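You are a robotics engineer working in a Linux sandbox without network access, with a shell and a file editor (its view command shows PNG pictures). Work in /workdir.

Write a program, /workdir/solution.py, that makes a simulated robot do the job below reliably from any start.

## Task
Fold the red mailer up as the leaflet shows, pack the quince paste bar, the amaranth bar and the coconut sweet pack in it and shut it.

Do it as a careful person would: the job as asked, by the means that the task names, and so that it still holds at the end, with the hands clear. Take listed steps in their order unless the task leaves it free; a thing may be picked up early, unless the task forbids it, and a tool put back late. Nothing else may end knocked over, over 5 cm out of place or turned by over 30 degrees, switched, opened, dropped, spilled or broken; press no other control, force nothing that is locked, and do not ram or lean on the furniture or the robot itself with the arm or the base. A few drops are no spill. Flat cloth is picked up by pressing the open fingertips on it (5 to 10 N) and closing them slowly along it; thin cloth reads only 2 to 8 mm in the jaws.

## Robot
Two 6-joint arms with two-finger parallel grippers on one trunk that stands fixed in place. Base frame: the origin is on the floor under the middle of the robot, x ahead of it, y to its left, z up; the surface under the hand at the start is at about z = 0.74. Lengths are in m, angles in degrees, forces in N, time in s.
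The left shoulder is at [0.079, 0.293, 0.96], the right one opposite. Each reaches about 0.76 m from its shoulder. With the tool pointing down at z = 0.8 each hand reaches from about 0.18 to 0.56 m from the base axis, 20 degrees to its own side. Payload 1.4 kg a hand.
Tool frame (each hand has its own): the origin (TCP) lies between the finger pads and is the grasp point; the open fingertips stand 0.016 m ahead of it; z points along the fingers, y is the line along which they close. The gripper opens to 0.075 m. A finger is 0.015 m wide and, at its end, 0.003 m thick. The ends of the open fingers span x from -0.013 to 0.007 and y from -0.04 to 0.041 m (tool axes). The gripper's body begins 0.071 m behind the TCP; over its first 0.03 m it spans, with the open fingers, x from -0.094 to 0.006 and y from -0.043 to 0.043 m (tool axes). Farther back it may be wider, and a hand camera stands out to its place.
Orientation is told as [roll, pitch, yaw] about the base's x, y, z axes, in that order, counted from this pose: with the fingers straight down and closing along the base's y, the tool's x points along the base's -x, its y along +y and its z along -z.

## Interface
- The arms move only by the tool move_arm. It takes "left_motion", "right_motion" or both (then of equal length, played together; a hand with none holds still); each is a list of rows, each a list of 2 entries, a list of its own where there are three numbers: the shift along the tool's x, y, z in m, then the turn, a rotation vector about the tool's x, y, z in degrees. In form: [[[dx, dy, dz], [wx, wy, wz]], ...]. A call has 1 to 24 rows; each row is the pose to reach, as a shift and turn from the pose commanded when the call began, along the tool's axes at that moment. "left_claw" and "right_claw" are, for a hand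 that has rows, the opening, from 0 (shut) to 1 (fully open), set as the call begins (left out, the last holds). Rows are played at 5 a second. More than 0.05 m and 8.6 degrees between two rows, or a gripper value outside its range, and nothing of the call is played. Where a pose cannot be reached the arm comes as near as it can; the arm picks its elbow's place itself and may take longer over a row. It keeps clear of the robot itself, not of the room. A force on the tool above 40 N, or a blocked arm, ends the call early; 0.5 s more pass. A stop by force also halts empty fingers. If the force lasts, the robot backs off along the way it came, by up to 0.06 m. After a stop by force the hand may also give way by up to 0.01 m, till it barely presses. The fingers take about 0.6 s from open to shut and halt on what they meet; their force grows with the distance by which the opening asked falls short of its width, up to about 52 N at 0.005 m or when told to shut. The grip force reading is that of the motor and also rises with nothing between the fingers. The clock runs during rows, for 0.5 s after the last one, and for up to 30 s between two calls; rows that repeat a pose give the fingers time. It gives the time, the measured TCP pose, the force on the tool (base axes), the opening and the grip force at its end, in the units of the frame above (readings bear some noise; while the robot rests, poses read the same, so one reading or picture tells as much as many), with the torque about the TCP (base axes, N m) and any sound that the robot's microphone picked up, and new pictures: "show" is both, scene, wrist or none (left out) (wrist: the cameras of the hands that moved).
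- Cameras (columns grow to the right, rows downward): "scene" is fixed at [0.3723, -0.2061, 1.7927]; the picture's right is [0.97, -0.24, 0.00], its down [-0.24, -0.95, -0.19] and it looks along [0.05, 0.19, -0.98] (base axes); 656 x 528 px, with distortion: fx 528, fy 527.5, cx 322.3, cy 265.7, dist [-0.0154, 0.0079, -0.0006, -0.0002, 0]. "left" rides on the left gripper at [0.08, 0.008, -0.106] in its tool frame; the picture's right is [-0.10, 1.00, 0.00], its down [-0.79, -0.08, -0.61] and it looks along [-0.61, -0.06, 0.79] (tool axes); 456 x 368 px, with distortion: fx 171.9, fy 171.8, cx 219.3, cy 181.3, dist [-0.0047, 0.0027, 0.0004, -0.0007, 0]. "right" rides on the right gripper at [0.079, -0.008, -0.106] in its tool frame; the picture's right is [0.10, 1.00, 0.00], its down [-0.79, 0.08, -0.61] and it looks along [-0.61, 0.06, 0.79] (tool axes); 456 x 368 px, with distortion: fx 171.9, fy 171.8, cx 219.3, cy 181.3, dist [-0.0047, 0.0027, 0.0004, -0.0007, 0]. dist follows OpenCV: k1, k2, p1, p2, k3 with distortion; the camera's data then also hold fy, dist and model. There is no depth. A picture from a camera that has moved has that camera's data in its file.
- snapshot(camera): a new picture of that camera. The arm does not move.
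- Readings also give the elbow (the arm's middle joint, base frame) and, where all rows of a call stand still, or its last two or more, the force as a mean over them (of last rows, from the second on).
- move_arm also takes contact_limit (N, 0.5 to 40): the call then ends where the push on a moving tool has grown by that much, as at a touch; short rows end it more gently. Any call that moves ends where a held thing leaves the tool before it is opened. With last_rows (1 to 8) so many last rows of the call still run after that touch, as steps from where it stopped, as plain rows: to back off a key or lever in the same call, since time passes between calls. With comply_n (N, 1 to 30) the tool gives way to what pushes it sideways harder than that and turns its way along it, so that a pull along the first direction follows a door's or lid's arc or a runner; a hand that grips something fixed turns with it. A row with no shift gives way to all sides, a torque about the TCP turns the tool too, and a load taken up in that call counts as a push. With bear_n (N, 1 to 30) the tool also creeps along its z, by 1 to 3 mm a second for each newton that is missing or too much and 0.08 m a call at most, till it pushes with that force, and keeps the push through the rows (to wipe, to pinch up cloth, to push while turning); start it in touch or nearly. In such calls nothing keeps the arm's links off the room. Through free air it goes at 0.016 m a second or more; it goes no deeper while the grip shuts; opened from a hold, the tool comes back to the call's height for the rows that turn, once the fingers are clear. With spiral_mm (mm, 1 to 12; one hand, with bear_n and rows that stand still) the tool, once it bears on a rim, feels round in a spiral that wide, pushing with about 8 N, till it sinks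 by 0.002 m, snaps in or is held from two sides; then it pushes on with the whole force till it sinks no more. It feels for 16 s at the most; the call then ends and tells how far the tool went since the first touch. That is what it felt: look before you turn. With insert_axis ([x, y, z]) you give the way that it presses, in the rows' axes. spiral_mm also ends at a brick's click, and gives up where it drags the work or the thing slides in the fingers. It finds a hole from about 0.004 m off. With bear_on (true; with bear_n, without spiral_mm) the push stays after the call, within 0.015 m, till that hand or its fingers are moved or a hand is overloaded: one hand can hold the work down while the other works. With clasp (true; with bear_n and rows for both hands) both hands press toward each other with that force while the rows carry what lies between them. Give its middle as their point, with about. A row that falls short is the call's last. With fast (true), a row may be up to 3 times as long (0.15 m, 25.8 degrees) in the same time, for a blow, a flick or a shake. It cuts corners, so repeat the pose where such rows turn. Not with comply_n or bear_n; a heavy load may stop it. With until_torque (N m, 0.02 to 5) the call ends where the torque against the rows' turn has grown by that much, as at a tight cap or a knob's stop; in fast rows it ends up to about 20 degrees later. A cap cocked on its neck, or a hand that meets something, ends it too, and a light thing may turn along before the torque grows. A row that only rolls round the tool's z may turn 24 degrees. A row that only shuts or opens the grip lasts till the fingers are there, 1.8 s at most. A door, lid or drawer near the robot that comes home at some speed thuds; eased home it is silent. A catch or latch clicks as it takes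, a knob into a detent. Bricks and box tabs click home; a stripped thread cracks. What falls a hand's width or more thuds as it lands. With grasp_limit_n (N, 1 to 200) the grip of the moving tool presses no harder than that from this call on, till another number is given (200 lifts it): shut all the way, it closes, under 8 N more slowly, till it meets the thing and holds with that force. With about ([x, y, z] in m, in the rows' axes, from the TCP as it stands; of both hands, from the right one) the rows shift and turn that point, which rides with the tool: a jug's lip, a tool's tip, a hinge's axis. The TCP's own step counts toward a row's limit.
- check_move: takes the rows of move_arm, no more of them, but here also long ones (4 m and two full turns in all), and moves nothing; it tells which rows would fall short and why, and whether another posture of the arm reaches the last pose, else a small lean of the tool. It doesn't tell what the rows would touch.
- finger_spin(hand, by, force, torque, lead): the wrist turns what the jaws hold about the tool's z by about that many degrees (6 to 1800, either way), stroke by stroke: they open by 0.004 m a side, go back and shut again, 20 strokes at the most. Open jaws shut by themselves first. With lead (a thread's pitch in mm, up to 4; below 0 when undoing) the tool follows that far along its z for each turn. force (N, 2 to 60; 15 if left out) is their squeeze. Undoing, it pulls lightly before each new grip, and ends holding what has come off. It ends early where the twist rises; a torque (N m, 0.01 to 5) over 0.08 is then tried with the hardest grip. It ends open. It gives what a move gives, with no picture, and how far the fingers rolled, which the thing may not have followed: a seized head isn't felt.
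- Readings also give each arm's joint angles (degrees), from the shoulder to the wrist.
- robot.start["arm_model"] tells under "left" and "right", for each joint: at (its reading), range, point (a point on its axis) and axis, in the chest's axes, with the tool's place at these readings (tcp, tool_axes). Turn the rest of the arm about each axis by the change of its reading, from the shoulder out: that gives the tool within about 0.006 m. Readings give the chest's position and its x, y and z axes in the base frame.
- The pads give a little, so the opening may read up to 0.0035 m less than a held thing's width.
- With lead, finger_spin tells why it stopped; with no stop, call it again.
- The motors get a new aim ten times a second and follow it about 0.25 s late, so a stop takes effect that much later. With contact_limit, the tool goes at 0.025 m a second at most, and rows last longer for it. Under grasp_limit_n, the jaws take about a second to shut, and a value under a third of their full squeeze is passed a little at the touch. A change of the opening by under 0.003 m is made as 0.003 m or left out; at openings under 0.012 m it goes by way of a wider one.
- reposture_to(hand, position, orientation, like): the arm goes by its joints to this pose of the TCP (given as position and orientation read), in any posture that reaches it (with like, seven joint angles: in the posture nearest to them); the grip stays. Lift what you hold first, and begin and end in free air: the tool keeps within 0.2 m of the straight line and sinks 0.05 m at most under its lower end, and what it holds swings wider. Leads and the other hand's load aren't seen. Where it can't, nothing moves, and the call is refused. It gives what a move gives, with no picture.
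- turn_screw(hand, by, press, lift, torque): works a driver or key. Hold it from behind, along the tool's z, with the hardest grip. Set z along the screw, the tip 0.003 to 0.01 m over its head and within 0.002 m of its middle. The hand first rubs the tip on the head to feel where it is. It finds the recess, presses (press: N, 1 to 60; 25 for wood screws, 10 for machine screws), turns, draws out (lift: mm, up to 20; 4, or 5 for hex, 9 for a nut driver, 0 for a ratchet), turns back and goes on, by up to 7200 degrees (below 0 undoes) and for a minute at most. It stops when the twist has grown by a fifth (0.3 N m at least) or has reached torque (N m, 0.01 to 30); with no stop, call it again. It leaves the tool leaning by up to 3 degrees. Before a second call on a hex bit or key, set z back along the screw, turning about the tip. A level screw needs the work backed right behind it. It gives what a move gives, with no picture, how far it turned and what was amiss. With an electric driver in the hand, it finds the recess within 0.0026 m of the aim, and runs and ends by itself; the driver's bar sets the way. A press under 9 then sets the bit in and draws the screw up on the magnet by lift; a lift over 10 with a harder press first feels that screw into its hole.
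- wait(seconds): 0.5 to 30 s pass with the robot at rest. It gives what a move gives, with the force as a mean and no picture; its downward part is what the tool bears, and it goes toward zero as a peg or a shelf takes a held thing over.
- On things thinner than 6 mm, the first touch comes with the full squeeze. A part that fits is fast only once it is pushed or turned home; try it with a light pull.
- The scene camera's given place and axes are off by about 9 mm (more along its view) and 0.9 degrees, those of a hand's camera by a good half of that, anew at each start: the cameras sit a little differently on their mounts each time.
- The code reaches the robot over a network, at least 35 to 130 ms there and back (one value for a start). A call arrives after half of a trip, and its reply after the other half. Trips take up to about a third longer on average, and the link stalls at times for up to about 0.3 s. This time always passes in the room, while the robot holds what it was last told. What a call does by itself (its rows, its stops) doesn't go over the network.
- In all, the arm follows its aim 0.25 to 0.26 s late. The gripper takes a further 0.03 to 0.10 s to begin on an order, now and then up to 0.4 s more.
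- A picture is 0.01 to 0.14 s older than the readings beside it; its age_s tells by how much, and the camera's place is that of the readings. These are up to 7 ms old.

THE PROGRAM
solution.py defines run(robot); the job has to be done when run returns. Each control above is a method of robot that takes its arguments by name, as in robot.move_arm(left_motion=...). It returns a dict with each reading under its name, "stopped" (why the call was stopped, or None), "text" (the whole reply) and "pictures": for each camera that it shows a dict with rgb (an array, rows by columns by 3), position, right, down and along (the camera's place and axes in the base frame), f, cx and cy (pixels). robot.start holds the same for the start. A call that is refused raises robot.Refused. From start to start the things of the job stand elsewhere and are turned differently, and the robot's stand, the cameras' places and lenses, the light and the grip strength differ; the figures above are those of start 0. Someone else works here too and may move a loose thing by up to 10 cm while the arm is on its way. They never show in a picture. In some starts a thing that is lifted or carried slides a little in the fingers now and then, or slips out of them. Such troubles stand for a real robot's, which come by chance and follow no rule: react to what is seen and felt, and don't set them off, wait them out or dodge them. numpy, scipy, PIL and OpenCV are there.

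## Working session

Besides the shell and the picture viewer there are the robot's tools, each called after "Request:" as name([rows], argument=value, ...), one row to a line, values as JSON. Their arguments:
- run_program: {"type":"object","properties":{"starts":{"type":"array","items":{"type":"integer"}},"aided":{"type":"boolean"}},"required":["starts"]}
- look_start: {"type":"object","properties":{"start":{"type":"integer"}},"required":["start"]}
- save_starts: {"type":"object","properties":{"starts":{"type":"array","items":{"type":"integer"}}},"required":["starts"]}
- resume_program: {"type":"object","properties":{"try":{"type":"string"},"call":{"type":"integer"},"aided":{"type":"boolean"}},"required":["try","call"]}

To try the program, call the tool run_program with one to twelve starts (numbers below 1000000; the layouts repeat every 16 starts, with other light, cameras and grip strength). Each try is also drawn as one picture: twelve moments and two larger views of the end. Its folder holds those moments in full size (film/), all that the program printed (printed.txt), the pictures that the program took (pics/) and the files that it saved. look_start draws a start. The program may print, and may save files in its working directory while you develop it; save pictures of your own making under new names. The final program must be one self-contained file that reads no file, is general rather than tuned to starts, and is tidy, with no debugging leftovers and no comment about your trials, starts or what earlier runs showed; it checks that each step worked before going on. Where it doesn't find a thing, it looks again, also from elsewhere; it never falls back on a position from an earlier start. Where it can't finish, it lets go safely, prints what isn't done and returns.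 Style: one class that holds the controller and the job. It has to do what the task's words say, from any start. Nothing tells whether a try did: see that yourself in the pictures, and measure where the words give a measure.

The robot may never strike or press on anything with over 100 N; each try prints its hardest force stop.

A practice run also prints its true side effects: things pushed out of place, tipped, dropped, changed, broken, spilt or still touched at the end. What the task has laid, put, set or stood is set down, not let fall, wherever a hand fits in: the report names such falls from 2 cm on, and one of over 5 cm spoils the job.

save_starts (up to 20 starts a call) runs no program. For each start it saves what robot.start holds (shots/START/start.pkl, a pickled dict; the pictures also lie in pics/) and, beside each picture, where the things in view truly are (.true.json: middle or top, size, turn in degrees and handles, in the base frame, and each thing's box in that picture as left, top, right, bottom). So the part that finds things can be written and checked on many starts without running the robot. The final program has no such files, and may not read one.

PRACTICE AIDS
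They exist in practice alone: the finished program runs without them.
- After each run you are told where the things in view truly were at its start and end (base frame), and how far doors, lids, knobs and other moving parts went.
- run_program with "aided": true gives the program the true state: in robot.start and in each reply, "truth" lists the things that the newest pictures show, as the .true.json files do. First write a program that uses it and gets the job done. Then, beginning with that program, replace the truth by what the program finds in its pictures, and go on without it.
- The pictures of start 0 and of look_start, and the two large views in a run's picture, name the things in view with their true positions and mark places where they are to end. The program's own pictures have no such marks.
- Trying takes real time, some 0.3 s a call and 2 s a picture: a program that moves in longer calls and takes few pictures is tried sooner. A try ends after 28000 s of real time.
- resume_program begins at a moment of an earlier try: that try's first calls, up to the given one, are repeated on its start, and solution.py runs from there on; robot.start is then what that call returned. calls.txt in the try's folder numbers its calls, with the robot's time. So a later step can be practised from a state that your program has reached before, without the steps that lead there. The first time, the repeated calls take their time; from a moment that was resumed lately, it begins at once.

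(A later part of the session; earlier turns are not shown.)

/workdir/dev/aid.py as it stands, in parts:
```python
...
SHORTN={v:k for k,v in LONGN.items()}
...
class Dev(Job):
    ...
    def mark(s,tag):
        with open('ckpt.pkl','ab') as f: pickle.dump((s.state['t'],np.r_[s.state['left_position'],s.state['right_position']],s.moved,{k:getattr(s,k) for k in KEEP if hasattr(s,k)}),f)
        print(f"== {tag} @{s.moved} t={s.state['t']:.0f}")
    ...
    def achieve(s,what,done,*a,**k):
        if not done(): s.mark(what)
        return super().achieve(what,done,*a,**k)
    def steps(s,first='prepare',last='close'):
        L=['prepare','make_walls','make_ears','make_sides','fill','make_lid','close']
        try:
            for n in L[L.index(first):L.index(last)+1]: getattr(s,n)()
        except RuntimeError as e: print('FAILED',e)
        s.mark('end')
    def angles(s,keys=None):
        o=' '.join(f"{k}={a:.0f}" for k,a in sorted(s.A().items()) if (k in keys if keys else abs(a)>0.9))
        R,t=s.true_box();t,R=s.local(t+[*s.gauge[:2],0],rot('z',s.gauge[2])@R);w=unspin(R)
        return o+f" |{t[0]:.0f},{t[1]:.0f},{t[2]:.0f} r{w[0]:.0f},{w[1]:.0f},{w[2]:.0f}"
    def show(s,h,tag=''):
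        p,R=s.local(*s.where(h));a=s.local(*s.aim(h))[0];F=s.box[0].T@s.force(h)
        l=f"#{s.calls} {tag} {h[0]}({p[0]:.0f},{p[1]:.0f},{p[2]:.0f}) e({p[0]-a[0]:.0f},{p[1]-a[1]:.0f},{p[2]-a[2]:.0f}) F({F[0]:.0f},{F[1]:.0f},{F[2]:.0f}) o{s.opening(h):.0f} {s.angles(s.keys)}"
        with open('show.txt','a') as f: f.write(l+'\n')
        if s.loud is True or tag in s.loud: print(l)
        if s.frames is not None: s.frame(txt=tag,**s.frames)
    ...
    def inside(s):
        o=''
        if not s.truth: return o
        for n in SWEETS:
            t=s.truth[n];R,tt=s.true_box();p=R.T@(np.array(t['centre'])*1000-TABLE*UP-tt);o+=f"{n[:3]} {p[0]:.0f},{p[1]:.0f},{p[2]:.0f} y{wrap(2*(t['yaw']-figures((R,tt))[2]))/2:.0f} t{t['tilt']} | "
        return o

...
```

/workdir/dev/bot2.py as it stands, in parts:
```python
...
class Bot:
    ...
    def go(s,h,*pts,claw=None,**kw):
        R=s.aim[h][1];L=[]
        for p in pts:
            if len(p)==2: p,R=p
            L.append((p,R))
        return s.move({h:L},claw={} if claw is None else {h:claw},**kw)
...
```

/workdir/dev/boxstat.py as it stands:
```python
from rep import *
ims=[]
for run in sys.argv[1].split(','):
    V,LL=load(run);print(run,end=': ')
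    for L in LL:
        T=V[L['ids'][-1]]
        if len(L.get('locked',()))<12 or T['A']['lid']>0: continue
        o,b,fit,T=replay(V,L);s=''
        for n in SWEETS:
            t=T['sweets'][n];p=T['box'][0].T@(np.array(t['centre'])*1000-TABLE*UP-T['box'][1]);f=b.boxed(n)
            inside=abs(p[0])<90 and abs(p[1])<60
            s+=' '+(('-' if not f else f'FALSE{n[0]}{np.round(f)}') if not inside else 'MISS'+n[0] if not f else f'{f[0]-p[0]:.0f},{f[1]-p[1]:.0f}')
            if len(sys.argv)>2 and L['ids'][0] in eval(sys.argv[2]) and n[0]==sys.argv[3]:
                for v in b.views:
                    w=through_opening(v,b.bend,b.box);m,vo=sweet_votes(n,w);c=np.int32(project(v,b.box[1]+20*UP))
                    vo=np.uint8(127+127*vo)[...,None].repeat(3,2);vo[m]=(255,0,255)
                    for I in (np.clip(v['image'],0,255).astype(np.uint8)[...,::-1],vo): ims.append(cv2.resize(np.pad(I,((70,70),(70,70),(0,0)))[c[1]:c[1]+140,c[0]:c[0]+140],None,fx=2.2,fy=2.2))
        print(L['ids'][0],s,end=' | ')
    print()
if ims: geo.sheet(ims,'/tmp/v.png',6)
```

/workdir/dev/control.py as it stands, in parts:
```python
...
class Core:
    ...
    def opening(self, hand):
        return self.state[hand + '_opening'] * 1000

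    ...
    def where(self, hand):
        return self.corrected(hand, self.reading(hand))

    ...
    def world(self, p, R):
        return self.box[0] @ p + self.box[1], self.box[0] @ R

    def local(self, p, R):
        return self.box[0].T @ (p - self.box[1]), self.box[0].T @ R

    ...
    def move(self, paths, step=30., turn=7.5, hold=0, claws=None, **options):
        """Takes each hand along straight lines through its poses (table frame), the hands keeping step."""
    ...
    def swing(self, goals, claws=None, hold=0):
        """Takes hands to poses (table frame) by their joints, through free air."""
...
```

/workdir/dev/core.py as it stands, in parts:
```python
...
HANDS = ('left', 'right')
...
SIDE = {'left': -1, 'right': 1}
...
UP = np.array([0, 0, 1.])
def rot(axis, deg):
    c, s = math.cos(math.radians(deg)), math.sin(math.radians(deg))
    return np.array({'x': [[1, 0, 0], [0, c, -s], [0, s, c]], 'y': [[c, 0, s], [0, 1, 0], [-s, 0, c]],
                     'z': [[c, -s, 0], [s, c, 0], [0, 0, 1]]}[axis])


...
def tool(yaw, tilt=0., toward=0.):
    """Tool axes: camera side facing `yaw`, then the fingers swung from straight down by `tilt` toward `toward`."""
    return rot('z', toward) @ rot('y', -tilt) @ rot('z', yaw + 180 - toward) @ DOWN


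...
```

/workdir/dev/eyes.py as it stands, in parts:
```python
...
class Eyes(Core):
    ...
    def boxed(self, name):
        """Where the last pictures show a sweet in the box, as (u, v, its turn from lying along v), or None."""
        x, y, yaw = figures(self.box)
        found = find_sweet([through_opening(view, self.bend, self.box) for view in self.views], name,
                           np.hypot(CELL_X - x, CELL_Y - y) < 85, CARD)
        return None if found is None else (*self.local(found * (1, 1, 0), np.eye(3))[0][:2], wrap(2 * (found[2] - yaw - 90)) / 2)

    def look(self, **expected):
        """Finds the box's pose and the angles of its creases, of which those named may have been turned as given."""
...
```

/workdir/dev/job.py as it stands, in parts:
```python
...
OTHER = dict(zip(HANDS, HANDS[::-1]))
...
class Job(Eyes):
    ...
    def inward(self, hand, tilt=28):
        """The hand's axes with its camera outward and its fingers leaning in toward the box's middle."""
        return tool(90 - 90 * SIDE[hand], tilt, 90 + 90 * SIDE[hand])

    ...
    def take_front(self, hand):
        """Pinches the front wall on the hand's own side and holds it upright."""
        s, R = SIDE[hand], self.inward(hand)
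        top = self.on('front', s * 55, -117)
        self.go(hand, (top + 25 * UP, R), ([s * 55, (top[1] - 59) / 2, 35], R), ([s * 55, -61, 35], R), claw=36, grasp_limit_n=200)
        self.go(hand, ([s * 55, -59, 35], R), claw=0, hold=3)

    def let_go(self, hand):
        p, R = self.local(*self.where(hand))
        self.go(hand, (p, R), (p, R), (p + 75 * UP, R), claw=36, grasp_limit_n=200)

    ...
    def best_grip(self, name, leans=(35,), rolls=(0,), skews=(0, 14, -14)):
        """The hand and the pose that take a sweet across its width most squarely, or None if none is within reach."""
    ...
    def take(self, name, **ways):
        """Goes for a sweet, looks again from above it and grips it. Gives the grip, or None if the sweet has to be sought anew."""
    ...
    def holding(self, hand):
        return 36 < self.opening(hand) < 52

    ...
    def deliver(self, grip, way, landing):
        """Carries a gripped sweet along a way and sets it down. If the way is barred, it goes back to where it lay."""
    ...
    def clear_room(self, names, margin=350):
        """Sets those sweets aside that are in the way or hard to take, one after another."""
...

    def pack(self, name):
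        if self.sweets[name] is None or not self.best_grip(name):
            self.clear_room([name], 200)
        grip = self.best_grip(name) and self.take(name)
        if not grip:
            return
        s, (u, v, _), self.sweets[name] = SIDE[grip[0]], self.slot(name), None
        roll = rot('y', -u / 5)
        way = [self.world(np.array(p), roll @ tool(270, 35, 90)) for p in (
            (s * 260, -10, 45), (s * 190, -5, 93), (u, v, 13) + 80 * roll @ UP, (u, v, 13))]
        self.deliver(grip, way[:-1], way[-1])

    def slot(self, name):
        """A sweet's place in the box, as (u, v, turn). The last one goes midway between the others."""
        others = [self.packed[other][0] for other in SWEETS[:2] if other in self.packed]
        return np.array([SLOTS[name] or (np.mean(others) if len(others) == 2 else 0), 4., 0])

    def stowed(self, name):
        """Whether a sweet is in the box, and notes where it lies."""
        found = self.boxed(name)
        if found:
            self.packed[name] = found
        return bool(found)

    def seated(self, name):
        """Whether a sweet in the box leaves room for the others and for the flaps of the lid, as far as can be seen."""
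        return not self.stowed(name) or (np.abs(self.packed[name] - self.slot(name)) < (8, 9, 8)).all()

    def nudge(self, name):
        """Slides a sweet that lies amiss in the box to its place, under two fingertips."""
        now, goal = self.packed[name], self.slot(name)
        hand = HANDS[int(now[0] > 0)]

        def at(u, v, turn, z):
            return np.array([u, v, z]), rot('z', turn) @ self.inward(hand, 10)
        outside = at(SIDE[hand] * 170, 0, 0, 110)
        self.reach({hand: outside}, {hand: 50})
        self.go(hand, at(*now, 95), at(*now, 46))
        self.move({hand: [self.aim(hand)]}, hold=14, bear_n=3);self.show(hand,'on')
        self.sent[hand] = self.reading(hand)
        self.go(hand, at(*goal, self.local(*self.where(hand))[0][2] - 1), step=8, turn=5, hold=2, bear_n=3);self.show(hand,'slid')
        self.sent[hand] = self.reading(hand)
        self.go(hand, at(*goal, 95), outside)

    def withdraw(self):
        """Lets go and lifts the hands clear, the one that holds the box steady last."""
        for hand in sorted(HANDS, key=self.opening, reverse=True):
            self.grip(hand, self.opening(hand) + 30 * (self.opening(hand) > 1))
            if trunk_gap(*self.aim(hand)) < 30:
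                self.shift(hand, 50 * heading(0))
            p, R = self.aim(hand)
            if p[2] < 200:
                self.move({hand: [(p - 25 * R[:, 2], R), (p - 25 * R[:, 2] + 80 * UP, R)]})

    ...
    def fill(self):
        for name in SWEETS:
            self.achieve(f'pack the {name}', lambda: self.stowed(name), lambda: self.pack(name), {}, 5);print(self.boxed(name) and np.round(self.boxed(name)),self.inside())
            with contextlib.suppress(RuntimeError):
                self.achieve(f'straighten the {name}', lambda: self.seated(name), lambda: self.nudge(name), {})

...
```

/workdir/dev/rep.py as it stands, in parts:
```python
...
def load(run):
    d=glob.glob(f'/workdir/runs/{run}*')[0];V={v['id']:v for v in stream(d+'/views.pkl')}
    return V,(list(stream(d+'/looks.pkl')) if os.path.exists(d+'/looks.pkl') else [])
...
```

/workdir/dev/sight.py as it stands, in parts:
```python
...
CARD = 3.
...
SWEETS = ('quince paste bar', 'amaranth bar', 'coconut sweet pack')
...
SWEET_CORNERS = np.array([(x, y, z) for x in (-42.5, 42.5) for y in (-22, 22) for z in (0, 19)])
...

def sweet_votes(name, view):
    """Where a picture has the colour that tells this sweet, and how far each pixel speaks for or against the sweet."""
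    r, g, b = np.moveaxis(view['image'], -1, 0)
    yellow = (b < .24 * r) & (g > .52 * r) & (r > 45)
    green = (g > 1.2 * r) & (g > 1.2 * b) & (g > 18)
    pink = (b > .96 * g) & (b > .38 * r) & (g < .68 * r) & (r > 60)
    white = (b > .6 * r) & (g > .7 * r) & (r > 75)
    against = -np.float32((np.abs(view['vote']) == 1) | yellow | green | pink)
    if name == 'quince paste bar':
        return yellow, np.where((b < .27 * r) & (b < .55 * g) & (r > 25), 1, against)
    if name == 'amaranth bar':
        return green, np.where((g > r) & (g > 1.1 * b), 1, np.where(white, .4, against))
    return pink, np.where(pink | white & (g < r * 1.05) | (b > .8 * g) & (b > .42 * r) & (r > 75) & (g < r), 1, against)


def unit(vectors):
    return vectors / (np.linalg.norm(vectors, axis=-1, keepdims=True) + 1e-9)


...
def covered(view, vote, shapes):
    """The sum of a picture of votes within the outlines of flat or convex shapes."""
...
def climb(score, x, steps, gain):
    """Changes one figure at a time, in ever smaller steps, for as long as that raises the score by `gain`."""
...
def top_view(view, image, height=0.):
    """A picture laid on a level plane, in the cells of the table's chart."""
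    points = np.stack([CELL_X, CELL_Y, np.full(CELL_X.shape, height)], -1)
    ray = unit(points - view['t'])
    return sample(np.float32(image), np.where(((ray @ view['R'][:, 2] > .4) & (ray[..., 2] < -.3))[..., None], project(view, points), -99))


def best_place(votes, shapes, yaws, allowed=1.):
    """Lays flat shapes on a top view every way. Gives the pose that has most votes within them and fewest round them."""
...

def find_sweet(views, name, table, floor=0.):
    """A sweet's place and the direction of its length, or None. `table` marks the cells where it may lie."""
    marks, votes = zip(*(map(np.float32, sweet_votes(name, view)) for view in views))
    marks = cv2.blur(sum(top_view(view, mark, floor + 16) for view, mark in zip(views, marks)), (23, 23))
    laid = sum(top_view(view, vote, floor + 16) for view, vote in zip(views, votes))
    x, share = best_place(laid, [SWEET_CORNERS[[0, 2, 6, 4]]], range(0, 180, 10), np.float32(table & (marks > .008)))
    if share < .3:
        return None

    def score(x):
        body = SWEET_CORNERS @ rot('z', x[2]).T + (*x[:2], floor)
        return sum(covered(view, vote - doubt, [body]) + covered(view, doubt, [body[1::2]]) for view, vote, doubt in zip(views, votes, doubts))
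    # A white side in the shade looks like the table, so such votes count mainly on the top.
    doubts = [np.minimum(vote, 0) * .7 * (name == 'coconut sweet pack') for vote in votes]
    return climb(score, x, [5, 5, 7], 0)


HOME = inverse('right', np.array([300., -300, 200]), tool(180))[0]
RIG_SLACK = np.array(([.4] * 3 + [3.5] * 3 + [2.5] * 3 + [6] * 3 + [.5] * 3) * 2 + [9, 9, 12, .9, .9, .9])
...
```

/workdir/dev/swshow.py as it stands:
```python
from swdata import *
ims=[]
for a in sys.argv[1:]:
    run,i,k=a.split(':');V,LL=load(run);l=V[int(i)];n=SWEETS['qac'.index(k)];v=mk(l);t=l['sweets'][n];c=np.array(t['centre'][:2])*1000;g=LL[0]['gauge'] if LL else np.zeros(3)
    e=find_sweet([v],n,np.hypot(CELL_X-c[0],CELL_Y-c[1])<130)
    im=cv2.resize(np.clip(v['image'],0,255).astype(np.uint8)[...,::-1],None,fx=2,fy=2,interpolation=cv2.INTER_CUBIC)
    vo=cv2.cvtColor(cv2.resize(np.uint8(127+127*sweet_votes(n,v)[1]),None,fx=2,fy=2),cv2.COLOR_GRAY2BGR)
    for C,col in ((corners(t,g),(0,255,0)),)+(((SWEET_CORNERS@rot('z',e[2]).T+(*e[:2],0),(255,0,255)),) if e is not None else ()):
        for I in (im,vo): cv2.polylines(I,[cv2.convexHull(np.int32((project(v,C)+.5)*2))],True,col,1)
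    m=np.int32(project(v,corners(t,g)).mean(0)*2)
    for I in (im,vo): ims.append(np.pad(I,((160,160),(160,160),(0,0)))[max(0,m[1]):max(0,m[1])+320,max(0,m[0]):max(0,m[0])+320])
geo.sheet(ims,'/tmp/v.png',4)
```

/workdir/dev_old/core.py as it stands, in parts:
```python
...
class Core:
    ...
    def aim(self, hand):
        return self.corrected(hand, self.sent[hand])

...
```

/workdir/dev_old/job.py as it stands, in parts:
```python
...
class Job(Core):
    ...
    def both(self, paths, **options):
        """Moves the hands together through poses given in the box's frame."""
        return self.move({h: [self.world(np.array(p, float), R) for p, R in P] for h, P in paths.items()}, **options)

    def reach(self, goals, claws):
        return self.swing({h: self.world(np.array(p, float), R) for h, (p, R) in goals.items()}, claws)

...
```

View /tmp/v.png

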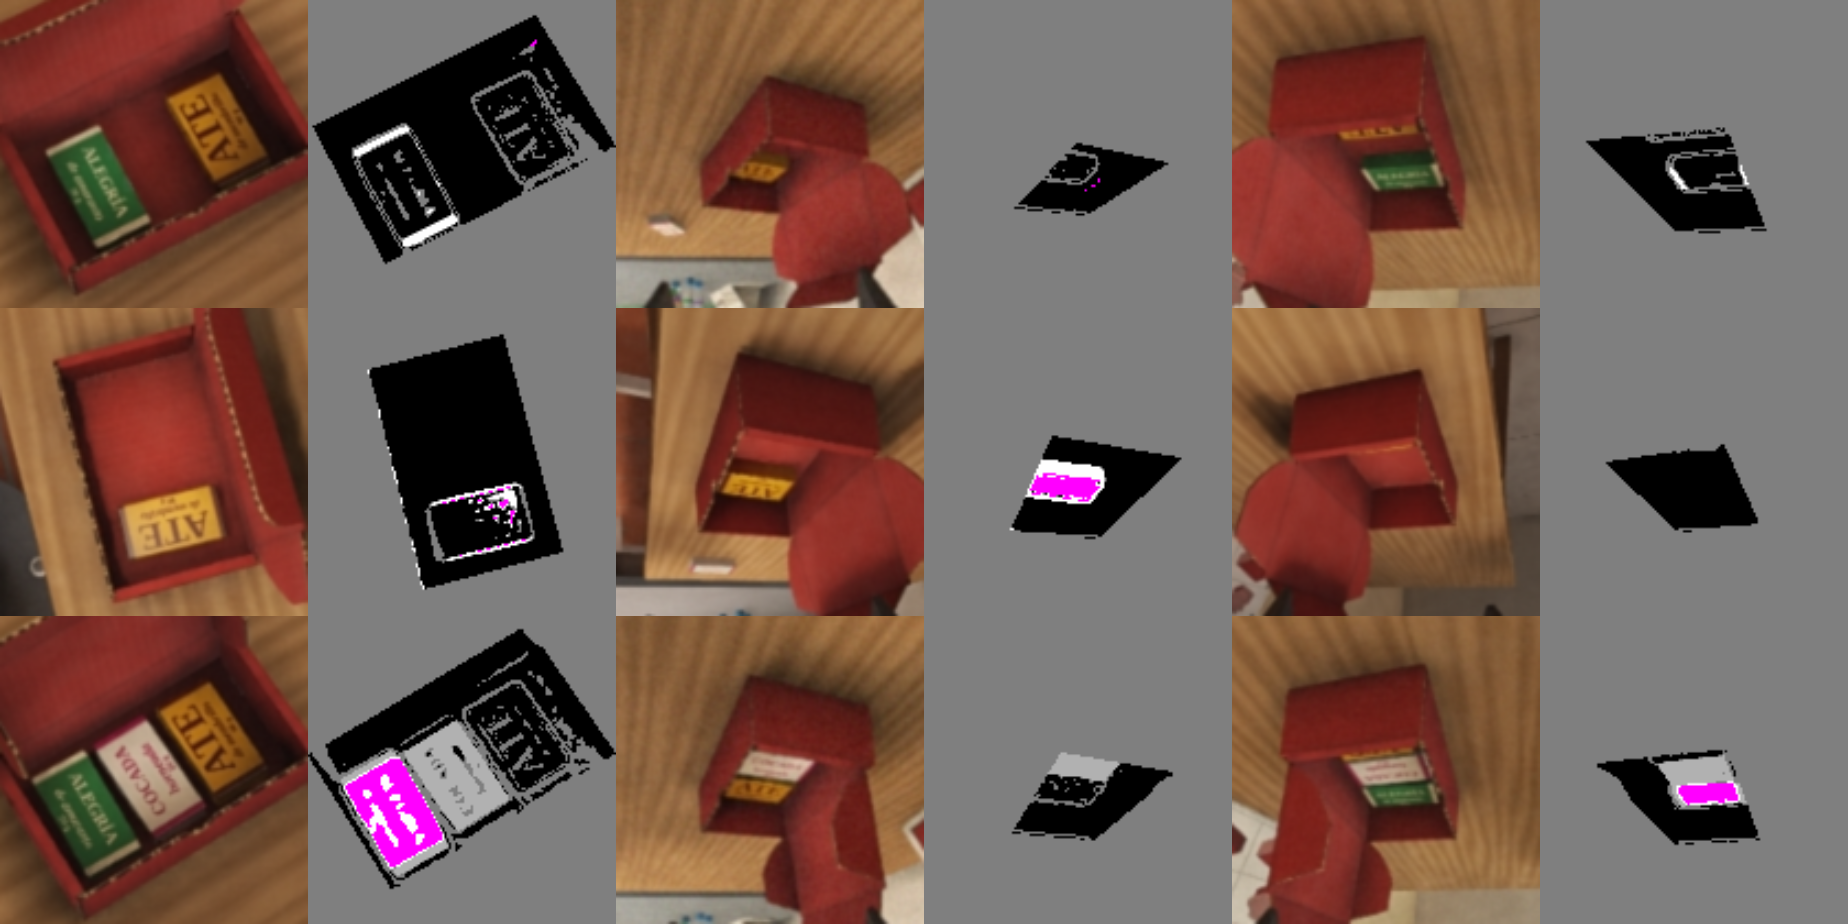

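```bash
cd /workdir/dev && python - <<'E'
s=open('sight.py').read()
a=s.index("def sweet_votes(name, view):");b=s.index("def unit(")
s=s[:a]+'''def sweet_votes(name, view, boxed):
    """Where a picture has the colour that tells this sweet, and how far each pixel speaks for or against the sweet.
    In the box there is no wood, so there a paler yellow counts too."""
    r, g, b = np.moveaxis(view['image'], -1, 0)
    yellow = (b < (.72 * g if boxed else .24 * r)) & (g > .52 * r) & (g < r) & (r > 45)
    green = (g > 1.2 * r) & (g > 1.2 * b) & (g > 18)
    pink = (b > .96 * g) & (b > .38 * r) & (g < .68 * r) & (r > 60)
    white = (b > .6 * r) & (g > .7 * r) & (g < 1.05 * r) & (r > 75)
    against = -np.float32((np.abs(view['vote']) == 1) | yellow | green | pink)
    if name == 'quince paste bar':
        return yellow, np.where(yellow | (b < .27 * r) & (b < .55 * g) & (r > 25), 1, against)
    if name == 'amaranth bar':
        return green, np.where((g > r) & (g > 1.1 * b), 1, np.where(white, .4 * (not boxed), against))
    return pink, np.where(pink | white | (b > .8 * g) & (b > .42 * r) & (r > 75) & (g < r) & (view['vote'] < 1), 1, against)


'''+s[b:]
a=s.index("def find_sweet(");b=s.index("HOME = inverse")
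s=s[:a]+'''def find_sweet(views, name, area, boxed=False):
    """A sweet's place and the direction of its length, or None. `area` marks the cells where it may lie."""
    floor = CARD * boxed
    marks, votes = zip(*(map(np.float32, sweet_votes(name, view, boxed)) for view in views))
    marks = cv2.blur(sum(top_view(view, mark, floor + 16) for view, mark in zip(views, marks)), (23, 23))
    laid = sum(top_view(view, vote, floor + 16) for view, vote in zip(views, votes))
    x, share = best_place(laid, [SWEET_CORNERS[[0, 2, 6, 4]]], range(0, 180, 10), np.float32(area & (marks > .008)))
    if share < .3:
        return None
    # A white side in the shade looks like the table, so such votes count mainly on the top.
    doubts = [np.minimum(vote, 0) * .7 * (name == 'coconut sweet pack' and not boxed) for vote in votes]

    def body(x):
        return SWEET_CORNERS @ rot('z', x[2]).T + (*x[:2], floor)

    def score(x):
        return sum(covered(view, vote - doubt, [body(x)]) + covered(view, doubt, [body(x)[1::2]])
                   for view, vote, doubt in zip(views, votes, doubts))
    x = climb(score, x, [5, 5, 7], 0)
    shown = max(covered(view, np.float32(vote == 1), [body(x)[1::2]]) / (covered(view, np.ones_like(vote), [body(x)[1::2]]) + 30)
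                for view, vote in zip(views, votes));print('(%.2f)'%shown,end='')
    return x if shown > .4 else None


'''+s[b:]
open('sight.py','w').write(s)
s=open('eyes.py').read()
s=s.replace("< 85, CARD)","< 85, boxed=True)")
open('eyes.py','w').write(s)
E
sed -i 's/sweet_votes(n,w)/sweet_votes(n,w,True)/' boxstat.py; sed -i 's/sweet_votes(n,v)/sweet_votes(n,v,False)/' swshow.py
sed -i 's/o,b,fit,T=replay(V,L);s=/L["ids"]=L["ids"];b=R_();b.views=[mk(V[i]) for i in L["ids"]];b.bend=dict(L["bend"]);b.box=L["box"];b.locked=L["locked"];b.judge(b.views,L["expected"]);s=/' boxstat.py
(python swstat.py | tr -d '\n' | grep -o '([0-9.]*)\|.:NONE[^|]*' | sort | head -12 | tr '\n' ' ' > /tmp/a.txt &) ; python boxstat.py 081,069,071_start10,074_start4,074_start6,074_start8; sleep 3; cat /tmp/a.txt
```

```text
081: (0.01)246  - - - | (0.90)(0.00)259  2,-3 - - | (0.90)(0.00)268  1,-4 - - | (0.92)(0.00)277  1,-4 - - | (0.92)(0.79)(0.00)290  1,-4 -2,-4 - | (0.91)(0.78)(0.00)299  2,-4 -1,-5 - | (0.91)(0.78)308  -0,-3 -2,-7 - | 
069: 
071_start10: 252  - - - | 258  - - - | (0.95)271  3,-2 - - | (0.95)281  1,-1 - - | (0.95)(0.76)298  1,1 -1,-6 - | (0.95)(0.80)(0.93)311  1,-1 -1,-0 1,-3 | (0.95)(0.77)(0.95)322  4,-3 -0,-5 1,-3 | (0.95)(0.78)(0.94)333  2,-2 2,-8 0,-4 | (0.96)(0.78)(0.94)343  3,-2 2,-6 2,-2 | 
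074_start4: (0.01)209  - - - | (0.87)222  -1,-3 - - | (0.87)228  -1,-1 - - | (0.87)234  1,-3 - - | (0.87)(0.75)247  -1,-2 -3,-2 - | (0.88)(0.76)253  -1,-0 -3,-1 - | (0.88)(0.80)263  -1,-0 0,1 - | (0.88)(0.76)273  2,-0 -2,-1 - | (0.88)(0.76)283  -1,0 -3,-0 - | (0.88)(0.77)293  1,-2 1,-2 - | 
074_start6: (0.00)234  - - - | (0.93)(0.00)247  2,-3 - - | (0.94)(0.77)(0.00)260  1,-2 0,-8 - | (0.95)(0.81)(0.93)273  2,-3 1,-5 -1,-4 | (0.93)(0.81)(0.94)282  1,-2 -1,-1 -0,-2 | (0.92)(0.81)(0.94)293  1,-3 2,-2 0,-1 | (0.93)(0.80)(0.92)304  1,-2 1,-1 1,-1 | (0.92)(0.80)(0.92)314  0,-3 1,-2 1,-2 | 
074_start8: (0.04)245  - - - | (0.01)256  - - - | (0.91)(0.00)273  -0,-4 - - | (0.91)(0.78)(0.00)286  1,-3 -2,0 - | (0.91)(0.82)(0.92)299  0,-4 0,-4 1,-1 | (0.91)(0.81)(0.91)310  -0,-4 1,-3 2,-2 | (0.90)(0.81)(0.93)321  1,-6 1,-8 2,-2 | (0.90)(0.81)(0.93)331  2,-4 1,-3 0,-1 | 
(0.69) (0.70) (0.71) (0.75) (0.75) (0.77) (0.77) (0.77) (0.78) (0.78) (0.79) (0.79) 
```

```bash
cd /workdir/dev && python - <<'E'
s=open('sight.py').read()
s=s.replace(";print('(%.2f)'%shown,end='')","").replace(".4 * (not boxed)",".15 if boxed else .4")
open('sight.py','w').write(s)
s=open('job.py').read()
a=s.index("    def pack(self, name):");b=s.index("    def slot(")
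s=s[:a]+'''    def within(self, u, v, turn, above=0):
        """The pose (table frame) of a hand that holds a sweet in the box, leaning clear of the lid and the nearer side."""
        roll = rot('y', np.clip(-u / 5, -11, 11))
        return self.world((u, v, 13) + above * roll @ UP, roll @ rot('z', turn) @ tool(270, 35, 90))

    def pack(self, name):
        if self.sweets[name] is None or not self.best_grip(name):
            self.clear_room([name], 200)
        grip = self.best_grip(name) and self.take(name)
        if grip:
            s, slot, self.sweets[name] = SIDE[grip[0]], self.slot(name), None
            p, R = self.within(*slot)
            way = [(self.box[0] @ q + self.box[1], R) for q in ((s * 260, -10, 45), (s * 190, -5, 93))]
            self.deliver(grip, way + [self.within(*slot, 80)], (p, R))

'''+s[b:]
a=s.index("    def nudge(self, name):");b=s.index("    def withdraw")
s=s[:a]+'''    def reseat(self, name):
        """Takes a sweet that lies amiss in the box again and puts it in its place."""
        (u, v, turn), slot = self.packed[name], self.slot(name)
        if abs(u) > 57:
            return self.unjam(name)
        hand, turn = HANDS[int((turn if abs(turn) > 20 else u) > 0)], np.clip(turn, -70, 70)
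        outside = self.box[0] @ (SIDE[hand] * 190, -5, 100) + self.box[1], self.within(*slot)[1]
        self.swing({hand: outside}, {hand: 60})
        self.move({hand: [self.within(u, v, turn, 85), self.within(u, v, turn, 36)]})
        self.move({hand: [self.within(u, v, turn)]}, step=8, hold=1, contact_limit=8)
        self.grip(hand, 0, limit=5, hold=6);self.show(hand,'on')
        if self.holding(hand):
            self.move({hand: [self.within(u, v, turn, 26), self.within(*slot, 26), self.within(*slot)]}, step=15, hold=2)
        self.grip(hand, max(52, self.opening(hand) + 8));self.show(hand,'slid')
        self.move({hand: [(self.aim(hand)[0] + 85 * UP, self.aim(hand)[1]), outside]}, step=40)

    def unjam(self, name):
        """Draws a sweet away from a side wall under the fingertips, while the other hand holds the box."""
        u, v, _ = self.packed[name]
        hand = HANDS[int(u > 0)]
        s, other = SIDE[hand], OTHER[hand]
        outside = (s * 190, -5, 100), self.local(*self.within(u, v, 0))[1]
        self.reach({other: ([-s * 55, -70, 110], self.inward(other)), hand: outside}, {hand: 0, other: 36})
        self.take_front(other)
        self.move({hand: [self.within(s * 65, v, 0, 85), self.within(s * 65, v, 0, 36)]})
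        self.move({hand: [self.within(s * 65, v, 0)]}, step=8, contact_limit=4);self.show(hand,'on')
        z = self.local(*self.where(hand))[0][2] - 17
        self.move({hand: [self.within(s * 65, v, 0, z), self.within(s * 40, 2, 0, z)]}, step=6, hold=1);self.show(hand,'slid')
        self.go(hand, self.local(*self.within(s * 48, 2, 0, 85)), outside)
        self.let_go(other)

'''+s[b:]
s=s.replace("< (8, 9, 8)).all()","< (8, 12, 8)).all()").replace("lambda: self.nudge(name), {})","lambda: self.reseat(name), {}, 4)")
open('job.py','w').write(s)
E
cat > ../solution.py <<'E'
import sys
sys.path.insert(0,'/workdir/dev')
from aid import *
import job
def run(robot):
  b=Dev(robot);b.loud=('on','slid');b.keys=('L',);b.look()
  try:
    for name,bad in zip(SWEETS,((20,0,35),(-52,0,0),None)):
        b.achieve('pack',lambda:b.stowed(name),lambda:b.pack(name),{},3);print(np.round(b.boxed(name)),b.inside())
        if name[0]=='q':
            b.slot=lambda n:np.array(bad);b.reseat(name);del b.slot
        if name[0]=='a':
            b.swing({'left':b.within(-190,0,0,90)},{'left':0});b.move({'left':[b.within(-10,4,0,85),b.within(-10,4,0,0),b.within(-50,4,0,0),b.within(-10,4,0,0),b.within(-10,4,0,85),b.within(-190,0,0,90)]},step=20)
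        if bad: b.look();print('bad',np.round(b.boxed(name)),b.inside())
        for k in range(3):
            if b.seated(name): break
            b.reseat(name);b.look();print(np.round(b.boxed(name)),b.inside())
    b.mark('filled')
    b.steps('make_lid')
    print(b.angles(('L','T','lw','rw','li','ri')),b.inside())
  except Exception as e: print(repr(e))
E
```

```text
(no output)
```

Request:
resume_program(try="074_start8", call=244, aided=true)

```text
start 8: the program ran to its end; ended at 442 s after 36 calls; force stops 0; side effects: sweets box front is still touched; picture: runs/082_start8/film.png
truly, at the start (base frame, m): red mailer middle [0.425, -0.064, 0.741], turned 65.0 degrees; quince paste bar middle [0.378, 0.181, 0.75], turned -160.0 degrees; red mailer inside top [0.421, -0.063, 0.743], turned 65.0 degrees; amaranth bar middle [0.422, 0.346, 0.749], turned 33.0 degrees; coconut sweet pack middle [0.334, -0.391, 0.749], turned -149.0 degrees; red mailer left back ear middle [0.295, -0.137, 0.741], turned to 0.0 degrees (shut 90.0, open 0.0); red mailer left outer wall middle [0.37, -0.18, 0.741], turned to -0.0 degrees (shut 90.0, open 0.0); red mailer left wall top middle [0.356, -0.209, 0.741], turned to 0.0 degrees (shut 90.0, open 0.0); red mailer left inner wall middle [0.343, -0.238, 0.741], turned to 0.0 degrees (shut 90.0, open 0.0); red mailer left lid wing middle [0.22, -0.087, 0.741], turned to 0.0 degrees (shut 90.0, open 0.0); red mailer right lid wing middle [0.312, 0.109, 0.741], turned to 0.0 degrees (shut 90.0, open 0.0); red mailer lid middle [0.267, 0.01, 0.741], turned to -0.0 degrees (shut 90.0, open 0.0); red mailer tuck flap middle [0.192, 0.045, 0.741], turned to -0.0 degrees (shut 90.0, open 0.0);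 red mailer back wall middle [0.345, -0.027, 0.741], turned to -0.0 degrees (shut 90.0, open 0.0); red mailer left front ear middle [0.451, -0.211, 0.741], turned to -0.0 degrees (shut 90.0, open 0.0); red mailer right back ear middle [0.398, 0.082, 0.741], turned to 0.0 degrees (shut 90.0, open 0.0)
truly, at the end (base frame, m): red mailer middle [0.389, -0.007, 0.741], turned -90.0 degrees; quince paste bar middle [0.398, -0.074, 0.753], turned -90.0 degrees; red mailer inside top [0.393, -0.007, 0.743], turned -90.0 degrees; amaranth bar middle [0.419, 0.377, 0.749], turned 90.0 degrees; coconut sweet pack middle [0.334, -0.391, 0.749], turned -149.0 degrees; red mailer right wall top middle [0.39, -0.102, 0.8], turned to 79.4 degrees (shut 90.0, open 0.0); red mailer front wall middle [0.33, -0.007, 0.77], turned to 89.7 degrees (shut 90.0, open 0.0); red mailer left inner wall middle [0.389, 0.085, 0.772], turned to 96.8 degrees (shut 90.0, open 0.0); red mailer left wall top middle [0.389, 0.088, 0.8], turned to 82.4 degrees (shut 90.0, open 0.0); red mailer left outer wall middle [0.389, 0.092, 0.771], turned to 89.6 degrees (shut 90.0, open 0.0); red mailer right inner wall middle [0.39, -0.098, 0.772], turned to 99.8 degrees (shut 90.0, open 0.0); red mailer right lid wing middle [0.459, -0.115, 0.857], turned to 0.2 degrees (shut 90.0, open 0.0); red mailer right outer wall middle [0.39, -0.105, 0.771], turned to 89.6 degrees (shut 90.0, open 0.0); red mailer right front ear middle [0.357, -0.102, 0.769], turned to 89.5 degrees (shut 90.0, open 0.0); red mailer lid middle [0.458, -0.006, 0.856], turned to -8.2 degrees (shut 90.0, open 0.0); red mailer back wall middle [0.449, -0.006, 0.771], turned to 89.3 degrees (shut 90.0, open 0.0)
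truly, parts that move: red mailer left back ear turns from 90 (shut) to 0 (open) degrees: 0 at the start, 0 to 89.5 on the way, 89.5 at the end; red mailer left outer wall turns from 90 (shut) to 0 (open) degrees: -0 at the start, -0 to 89.6 on the way, 89.6 at the end; red mailer left wall top turns from 90 (shut) to 0 (open) degrees: 0 at the start, 0 to 82.4 on the way, 82.4 at the end; red mailer left inner wall turns from 90 (shut) to 0 (open) degrees: 0 at the start, 0 to 96.8 on the way, 96.8 at the end; red mailer left lid wing turns from 90 (shut) to 0 (open) degrees: 0 at the start, 0 to 0.4 on the way, 0.4 at the end; red mailer right lid wing turns from 90 (shut) to 0 (open) degrees: 0 at the start, 0 to 0.2 on the way, 0.2 at the end; red mailer lid turns from 90 (shut) to 0 (open) degrees: -0 at the start, -8.5 to -0 on the way, -8.2 at the end; red mailer tuck flap turns from 90 (shut) to 0 (open) degrees: -0 at the start, -0 to 44.7 on the way, 43 at the end
resumed 0.2 244
look  [387.  -4. -90.] err [0. 0. 0.] 0.89 0s
== pack @245 t=390
look  [387.  -4. -90.] err [ 0. -0.  0.] 0.89 0s
[49. -4.  1.] qui 49,-1,13 y0 t0 | ama -382,30,9 y0 t0 | coc 387,-50,9 y-59 t0 | 
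#265 on r(49,-4,13) e(-0,-0,-0) F(-0,-0,2) o46 L=-7 |1,0,-0 r0,-0,0
   ># 266 stopped in row 3 (right hand): the held thing left the tool; the commanded pose is now the measured one
#268 slid r(19,-0,15) e(-1,-0,2) F(1,-1,1) o52 L=-7 |5,2,-0 r0,-0,0
look  [389.  -9. -90.] err [0. 0. 0.] 0.90 0s
bad [67.  5.  1.] qui 67,9,13 y0 t0 | ama -386,30,9 y0 t0 | coc 382,-55,9 y-59 t0 | 
   ># 277 right hand out of reach, approached as far as the arm can: row 5 (row 5: the arm would meet the other arm; short by 0.015 m and 0.
   ># 277 the right forearm leant on something, up to 5 N
   ># 278 right hand out of reach, approached as far as the arm can: row 1 (row 1: the arm would meet the other arm; short by 0.008 m and 0.
#278 on r(64,4,98) e(0,0,0) F(3,-1,1) o0 L=-8 |-2,0,0 r-0,-0,0
   ># 279 right hand out of reach, approached as far as the arm can: row 1 (row 1: the arm would meet the other arm; short by 0.005 m and 0.
#279 slid r(63,4,98) e(0,0,0) F(3,-0,1) o0 L=-8 |-2,0,0 r-0,-0,0
   ># 280 right hand out of reach, approached as far as the arm can: row 1 (row 1: the arm would meet the other arm; short by 0.03 m and 1.0
RuntimeError('the right hand was stopped on its way')
```

```bash
cd /workdir/dev && python - <<'E'
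s=open('job.py').read()
s=s.replace('''while the other hand holds the box."""
        u, v, _''','''while the other hand keeps the box from following."""
        u, v, _''')
s=s.replace("""        outside = (s * 190, -5, 100), self.local(*self.within(u, v, 0))[1]
        self.reach({other: ([-s * 55, -70, 110], self.inward(other)), hand: outside}, {hand: 0, other: 36})
        self.take_front(other)
""","""        outside, stop = ((s * 190, -5, 100), self.local(*self.within(u, v, 0))[1]), self.inward(other, 55)
        self.reach({other: ([-s * 160, 0, 50], stop), hand: outside}, dict.fromkeys(HANDS, 0))
        self.go(other, ([-s * 103, 0, 20], stop))
""").replace("""        self.go(hand, self.local(*self.within(s * 48, 2, 0, 85)), outside)
        self.let_go(other)
""","""        self.both({hand: [self.local(*self.within(s * 48, 2, 0, 85)), outside], other: [([-s * 160, 0, 50], stop)]})
""")
open('job.py','w').write(s)
E
```

```text
(no output)
```

Request:
resume_program(try="074_start8", call=244, aided=true)

```text
start 8: the program ran to its end; ended at 628 s after 160 calls; force stops 1, the hardest at 47 N; side effects: none; picture: runs/083_start8/film.png
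truly, at the start (base frame, m): red mailer middle [0.425, -0.064, 0.741], turned 65.0 degrees; quince paste bar middle [0.378, 0.181, 0.75], turned -160.0 degrees; red mailer inside top [0.421, -0.063, 0.743], turned 65.0 degrees; amaranth bar middle [0.422, 0.346, 0.749], turned 33.0 degrees; coconut sweet pack middle [0.334, -0.391, 0.749], turned -149.0 degrees; red mailer left back ear middle [0.295, -0.137, 0.741], turned to 0.0 degrees (shut 90.0, open 0.0); red mailer left outer wall middle [0.37, -0.18, 0.741], turned to -0.0 degrees (shut 90.0, open 0.0); red mailer left wall top middle [0.356, -0.209, 0.741], turned to 0.0 degrees (shut 90.0, open 0.0); red mailer left inner wall middle [0.343, -0.238, 0.741], turned to 0.0 degrees (shut 90.0, open 0.0); red mailer left lid wing middle [0.22, -0.087, 0.741], turned to 0.0 degrees (shut 90.0, open 0.0); red mailer right lid wing middle [0.312, 0.109, 0.741], turned to 0.0 degrees (shut 90.0, open 0.0); red mailer lid middle [0.267, 0.01, 0.741], turned to -0.0 degrees (shut 90.0, open 0.0); red mailer tuck flap middle [0.192, 0.045, 0.741], turned to -0.0 degrees (shut 90.0, open 0.0); red mailer back wall middle [0.345, -0.027, 0.741], turned to -0.0 degrees (shut 90.0, open 0.0); red mailer left front ear middle [0.451, -0.211, 0.741], turned to -0.0 degrees (shut 90.0, open 0.0); red mailer right back ear middle [0.398, 0.082, 0.741], turned to 0.0 degrees (shut 90.0, open 0.0)
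truly, at the end (base frame, m): red mailer middle [0.406, 0.018, 0.742], turned -82.0 degrees; quince paste bar middle [0.4, -0.041, 0.753], turned -82.0 degrees; red mailer inside top [0.41, 0.019, 0.743], turned -82.0 degrees; amaranth bar middle [0.387, 0.062, 0.752], turned 97.0 degrees; coconut sweet pack middle [0.393, 0.013, 0.752], turned -82.0 degrees; red mailer left lid wing middle [0.424, 0.109, 0.856], turned to 90.3 degrees (shut 90.0, open 0.0); red mailer left wall top middle [0.392, 0.112, 0.8], turned to 82.5 degrees (shut 90.0, open 0.0); red mailer left outer wall middle [0.392, 0.116, 0.771], turned to 89.6 degrees (shut 90.0, open 0.0); red mailer left inner wall middle [0.393, 0.109, 0.772], turned to 96.8 degrees (shut 90.0, open 0.0); red mailer tuck flap middle [0.432, 0.022, 0.929], turned to 46.0 degrees (shut 90.0, open 0.0); red mailer right lid wing middle [0.451, -0.07, 0.856], turned to 71.9 degrees (shut 90.0, open 0.0); red mailer right wall top middle [0.419, -0.076, 0.799], turned to 95.0 degrees (shut 90.0, open 0.0); red mailer right outer wall middle [0.419, -0.079, 0.771], turned to 89.6 degrees (shut 90.0, open 0.0); red mailer right inner wall middle [0.419, -0.073, 0.77], turned to 85.4 degrees (shut 90.0, open 0.0); red mailer lid middle [0.458, 0.025, 0.857], turned to 4.5 degrees (shut 90.0, open 0.0); red mailer front wall middle [0.347, 0.01, 0.77], turned to 89.5 degrees (shut 90.0, open 0.0)
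truly, parts that move: red mailer left back ear turns from 90 (shut) to 0 (open) degrees: 0 at the start, 0 to 89.5 on the way, 89.5 at the end; red mailer left outer wall turns from 90 (shut) to 0 (open) degrees: -0 at the start, -0 to 89.6 on the way, 89.6 at the end; red mailer left wall top turns from 90 (shut) to 0 (open) degrees: 0 at the start, 0 to 82.5 on the way, 82.5 at the end; red mailer left inner wall turns from 90 (shut) to 0 (open) degrees: 0 at the start, 0 to 96.8 on the way, 96.8 at the end; red mailer left lid wing turns from 90 (shut) to 0 (open) degrees: 0 at the start, 0 to 172 on the way, 90.3 at the end; red mailer right lid wing turns from 90 (shut) to 0 (open) degrees: 0 at the start, 0 to 172 on the way, 71.9 at the end; red mailer lid turns from 90 (shut) to 0 (open) degrees: -0 at the start, -8.8 to 29.2 on the way, 4.5 at the end; red mailer tuck flap turns from 90 (shut) to 0 (open) degrees: -0 at the start, -0 to 94.5 on the way, 46 at the end
6,13 y0 t0 | ama -386,30,9 y0 t0 | coc 382,-55,9 y-59 t0 | 
   ># 277 stopped in row 4 (right hand): the force on the tool changed by as much as was asked; the commanded pose now lies on the row's lin
#277 on r(63,3,28) e(0,0,0) F(-0,-1,1) o0 L=-8 |3,-0,-0 r-0,-0,-0
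#278 slid r(47,4,28) e(9,2,4) F(3,-2,4) o0 L=-8 |3,-0,-0 r-0,-0,-0
look  [389. -12. -90.] err [1. 0. 0.] 0.87 0s
[58.  6.  1.] qui 56,9,13 y-1 t0 | ama -389,31,10 y-0 t0 | coc 379,-56,9 y-59 t0 | 
== pack @280 t=447
look  [389. -12. -90.] err [ 0. -0.  0.] 0.89 0s
[-56.  -2.   1.] qui 56,9,13 y-1 t0 | ama -54,3,12 y0 t0 | coc 379,-55,9 y-59 t0 | 
look  [389. -12. -90.] err [ 0. -0.  0.] 0.89 0s
bad [-68.   1.  -3.] qui 56,9,13 y-1 t0 | ama -67,3,12 y-1 t0 | coc 379,-55,8 y-59 t0 | 
   ># 307 stopped in row 5 (left hand): the force on the tool changed by as much as was asked; the commanded pose now lies on the row's line
#307 on l(-63,1,27) e(0,0,0) F(-1,1,0) o0 L=-8 |-3,-0,-0 r-0,-0,-0
#308 slid l(-47,3,26) e(-9,1,3) F(-4,-2,5) o0 L=-8 |-3,-0,-0 r-0,-0,-0
look  [389.  -9. -90.] err [ 0. -0. -0.] 0.89 0s
[-55.   7.  -2.] qui 56,9,13 y-1 t0 | ama -54,8,12 y-1 t0 | coc 382,-55,9 y-59 t0 | 
== pack @310 t=497
look  [389.  -9. -90.] err [0. 0. 0.] 0.89 0s
[1. 2. 5.] qui 56,9,13 y-1 t0 | ama -55,8,12 y-1 t0 | coc -0,4,12 y0 t0 | 
== filled @323 t=522
== fold the right wing @323 t=522
look rw=91 [389.  -8. -91.] err [ 1. -1.  0.] 0.90 0s
== fold the left wing @334 t=538
look lw=90 [391. -10. -90.] err [1. 0. 0.] 0.90 0s
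== fold the tuck flap @345 t=553
look T=41 [389. -10. -90.] err [ 1. -0.  0.] 0.87 0s
== set the box straight @355 t=568
look  [374.  -4. -79.] err [-0.  1.  0.] 0.87 0s
== lower the lid @364 t=581
#369 on r(11,62,193) e(1,1,-2) F(-1,1,1) o0 L=-4 |1,0,-0 r0,-0,-0
look L=3(7) rt=95(80) ri=85(100) [373.  12. -79.] err [-0.  1.  0.] 0.88 0s
#381 on r(11,36,190) e(1,-1,-3) F(0,-0,1) o0 L=6 |1,0,0 r-0,-0,-0
   ># 385 stopped in row 2 (right hand): the force on the tool passed its limit at 47 N (the readings are from after the stop); the commande
While trying to lower the lid: the right hand was stopped on its way.
look L=0 rt=94(80) ri=86(100) [395.  13. -81.] err [-1. -0.  0.] 0.85 0s
#394 on r(10,49,198) e(-0,-2,4) F(-2,5,2) o0 L=1 |-0,1,-0 r0,-0,-0
look L=4(8) rt=95(80) ri=85(100) [406.  18. -82.] err [-1.  0.  0.] 0.86 0s
FAILED could not lower the lid
== end @401 t=628
L=4 T=46 li=97 lw=90 ri=85 rw=72 |0,1,0 r-0,-0,-0 qui 58,-14,12 y0 t0 | ama -46,-12,12 y-1 t0 | coc 3,-13,12 y0 t0 |
```

```bash
cd /workdir/dev && python - <<'E'
from rep import *
V,LL=load('083')
for L in LL[-8:]:
    A=V[L['ids'][-1]]['A'];print(L['ids'],{SHORTN[k]:round(A[k],1) for k in ('lid','tuck','left wing','right wing','right top','right inner')})
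E
cd ../runs/083_start8; sed -n '/^#35[6-9]/,/^#375/p' show.txt | cut -c1-120; grep -E '^  (35[6-9]|36[0-9]|37[0-6]) ' moves.txt | cut -c1-110; cd ../../dev; python rep.py 083 "(365,377)" >/dev/null
```

```text
[324, 325, 326] {'L': -8.3, 'T': 43.0, 'lw': 0.3, 'rw': 0.2, 'rt': 79.4, 'ri': 99.8}
[335, 336, 337] {'L': -7.0, 'T': 16.3, 'lw': 0.3, 'rw': 90.8, 'rt': 79.4, 'ri': 99.8}
[346, 347, 348] {'L': -6.5, 'T': 16.3, 'lw': 90.5, 'rw': 75.5, 'rt': 79.4, 'ri': 99.8}
[356, 357, 358] {'L': -5.3, 'T': 41.3, 'lw': 90.5, 'rw': 75.5, 'rt': 79.4, 'ri': 99.8}
[365, 366, 367] {'L': -5.3, 'T': 41.3, 'lw': 90.5, 'rw': 75.5, 'rt': 79.4, 'ri': 99.8}
[377, 378, 379] {'L': 3.0, 'T': 45.7, 'lw': 90.4, 'rw': 77.0, 'rt': 95.0, 'ri': 85.4}
[390, 391, 392] {'L': 0.2, 'T': 45.0, 'lw': 90.3, 'rw': 73.8, 'rt': 93.6, 'ri': 85.7}
[402, 403, 404] {'L': 4.5, 'T': 46.0, 'lw': 90.3, 'rw': 71.9, 'rt': 95.0, 'ri': 85.4}
  359 carry:120 r e[ 0  1 -3] dq[ 0.1  0.3  0.4 -0.7  0.5  0.1] F[-2  2  0]
  360 carry:121 r e[ 2  1 -2] dq[-0.1  0.1  0.3 -0.5  0.5  0.2] F[ 0 -1  1]
  361 carry:122 r e[ 2  1 -3] dq[-0.   0.1  0.6 -0.8  0.5  0.2] F[0 0 0]
  362 carry:123 r e[ 2  1 -3] dq[ 0.   0.2  0.5 -0.8  0.7  0.9] F[0 1 0]
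  363 carry:125 r e[ 1 -1 -4] dq[ 0.2 -0.   1.  -1.   0.4  0.2] F[ 0  1 -2]
  364 peer:20 l e[-1 -2  1] dq[-0.2 -0.3 -0.   0.6 -0.1 -0.1] F[0 0 0] r e[ 0  0 -2] dq[ 0.2 -0.3  0.4 -0.5  0
  368 lower_lid:298 r e[ 2 -1 -2] dq[-0.3 -0.8  1.7 -1.3  0.   0.1] F[-1 -4 -2]
  369 lower_lid:299 r e[ 1  1 -2] dq[ 0.  -0.1  0.5 -0.6  0.3 -0.2] F[-1  1  1]
  370 lower_lid:301 r e[-1  4 -1] dq[ 0.  -0.2  0.7 -1.7  0.3 -0.5] F[0 4 1]
  371 lower_lid:301 r e[-2 28 15] dq[-0.6 -1.3 -0.1 -5.4  1.6 -1.1] F[10  0 22]
  372 lower_lid:301 r e[-21  19  20] dq[ 0.1 -0.9 -0.1 -6.5 -3.4 -0.6] F[ 0 -3  5]
  373 lower_lid:301 r e[ 1  0 -1] dq[ 0.1 -0.2  0.5 -0.6  0.4 -0.1] F[0 1 3]
  375 lower_lid:303 r e[ 2  0 -4] dq[ 0.  -0.   0.7 -0.5  0.6 -0.1] F[ 1 -4 -1]
  376 peer:20 l e[-1 -2  1] dq[-0.3 -0.3 -0.   0.7 -0.1 -0.1] F[0 0 0] r e[ 2 -1  0] dq[-0.2 -0.2 -0.2  0.3  0
```

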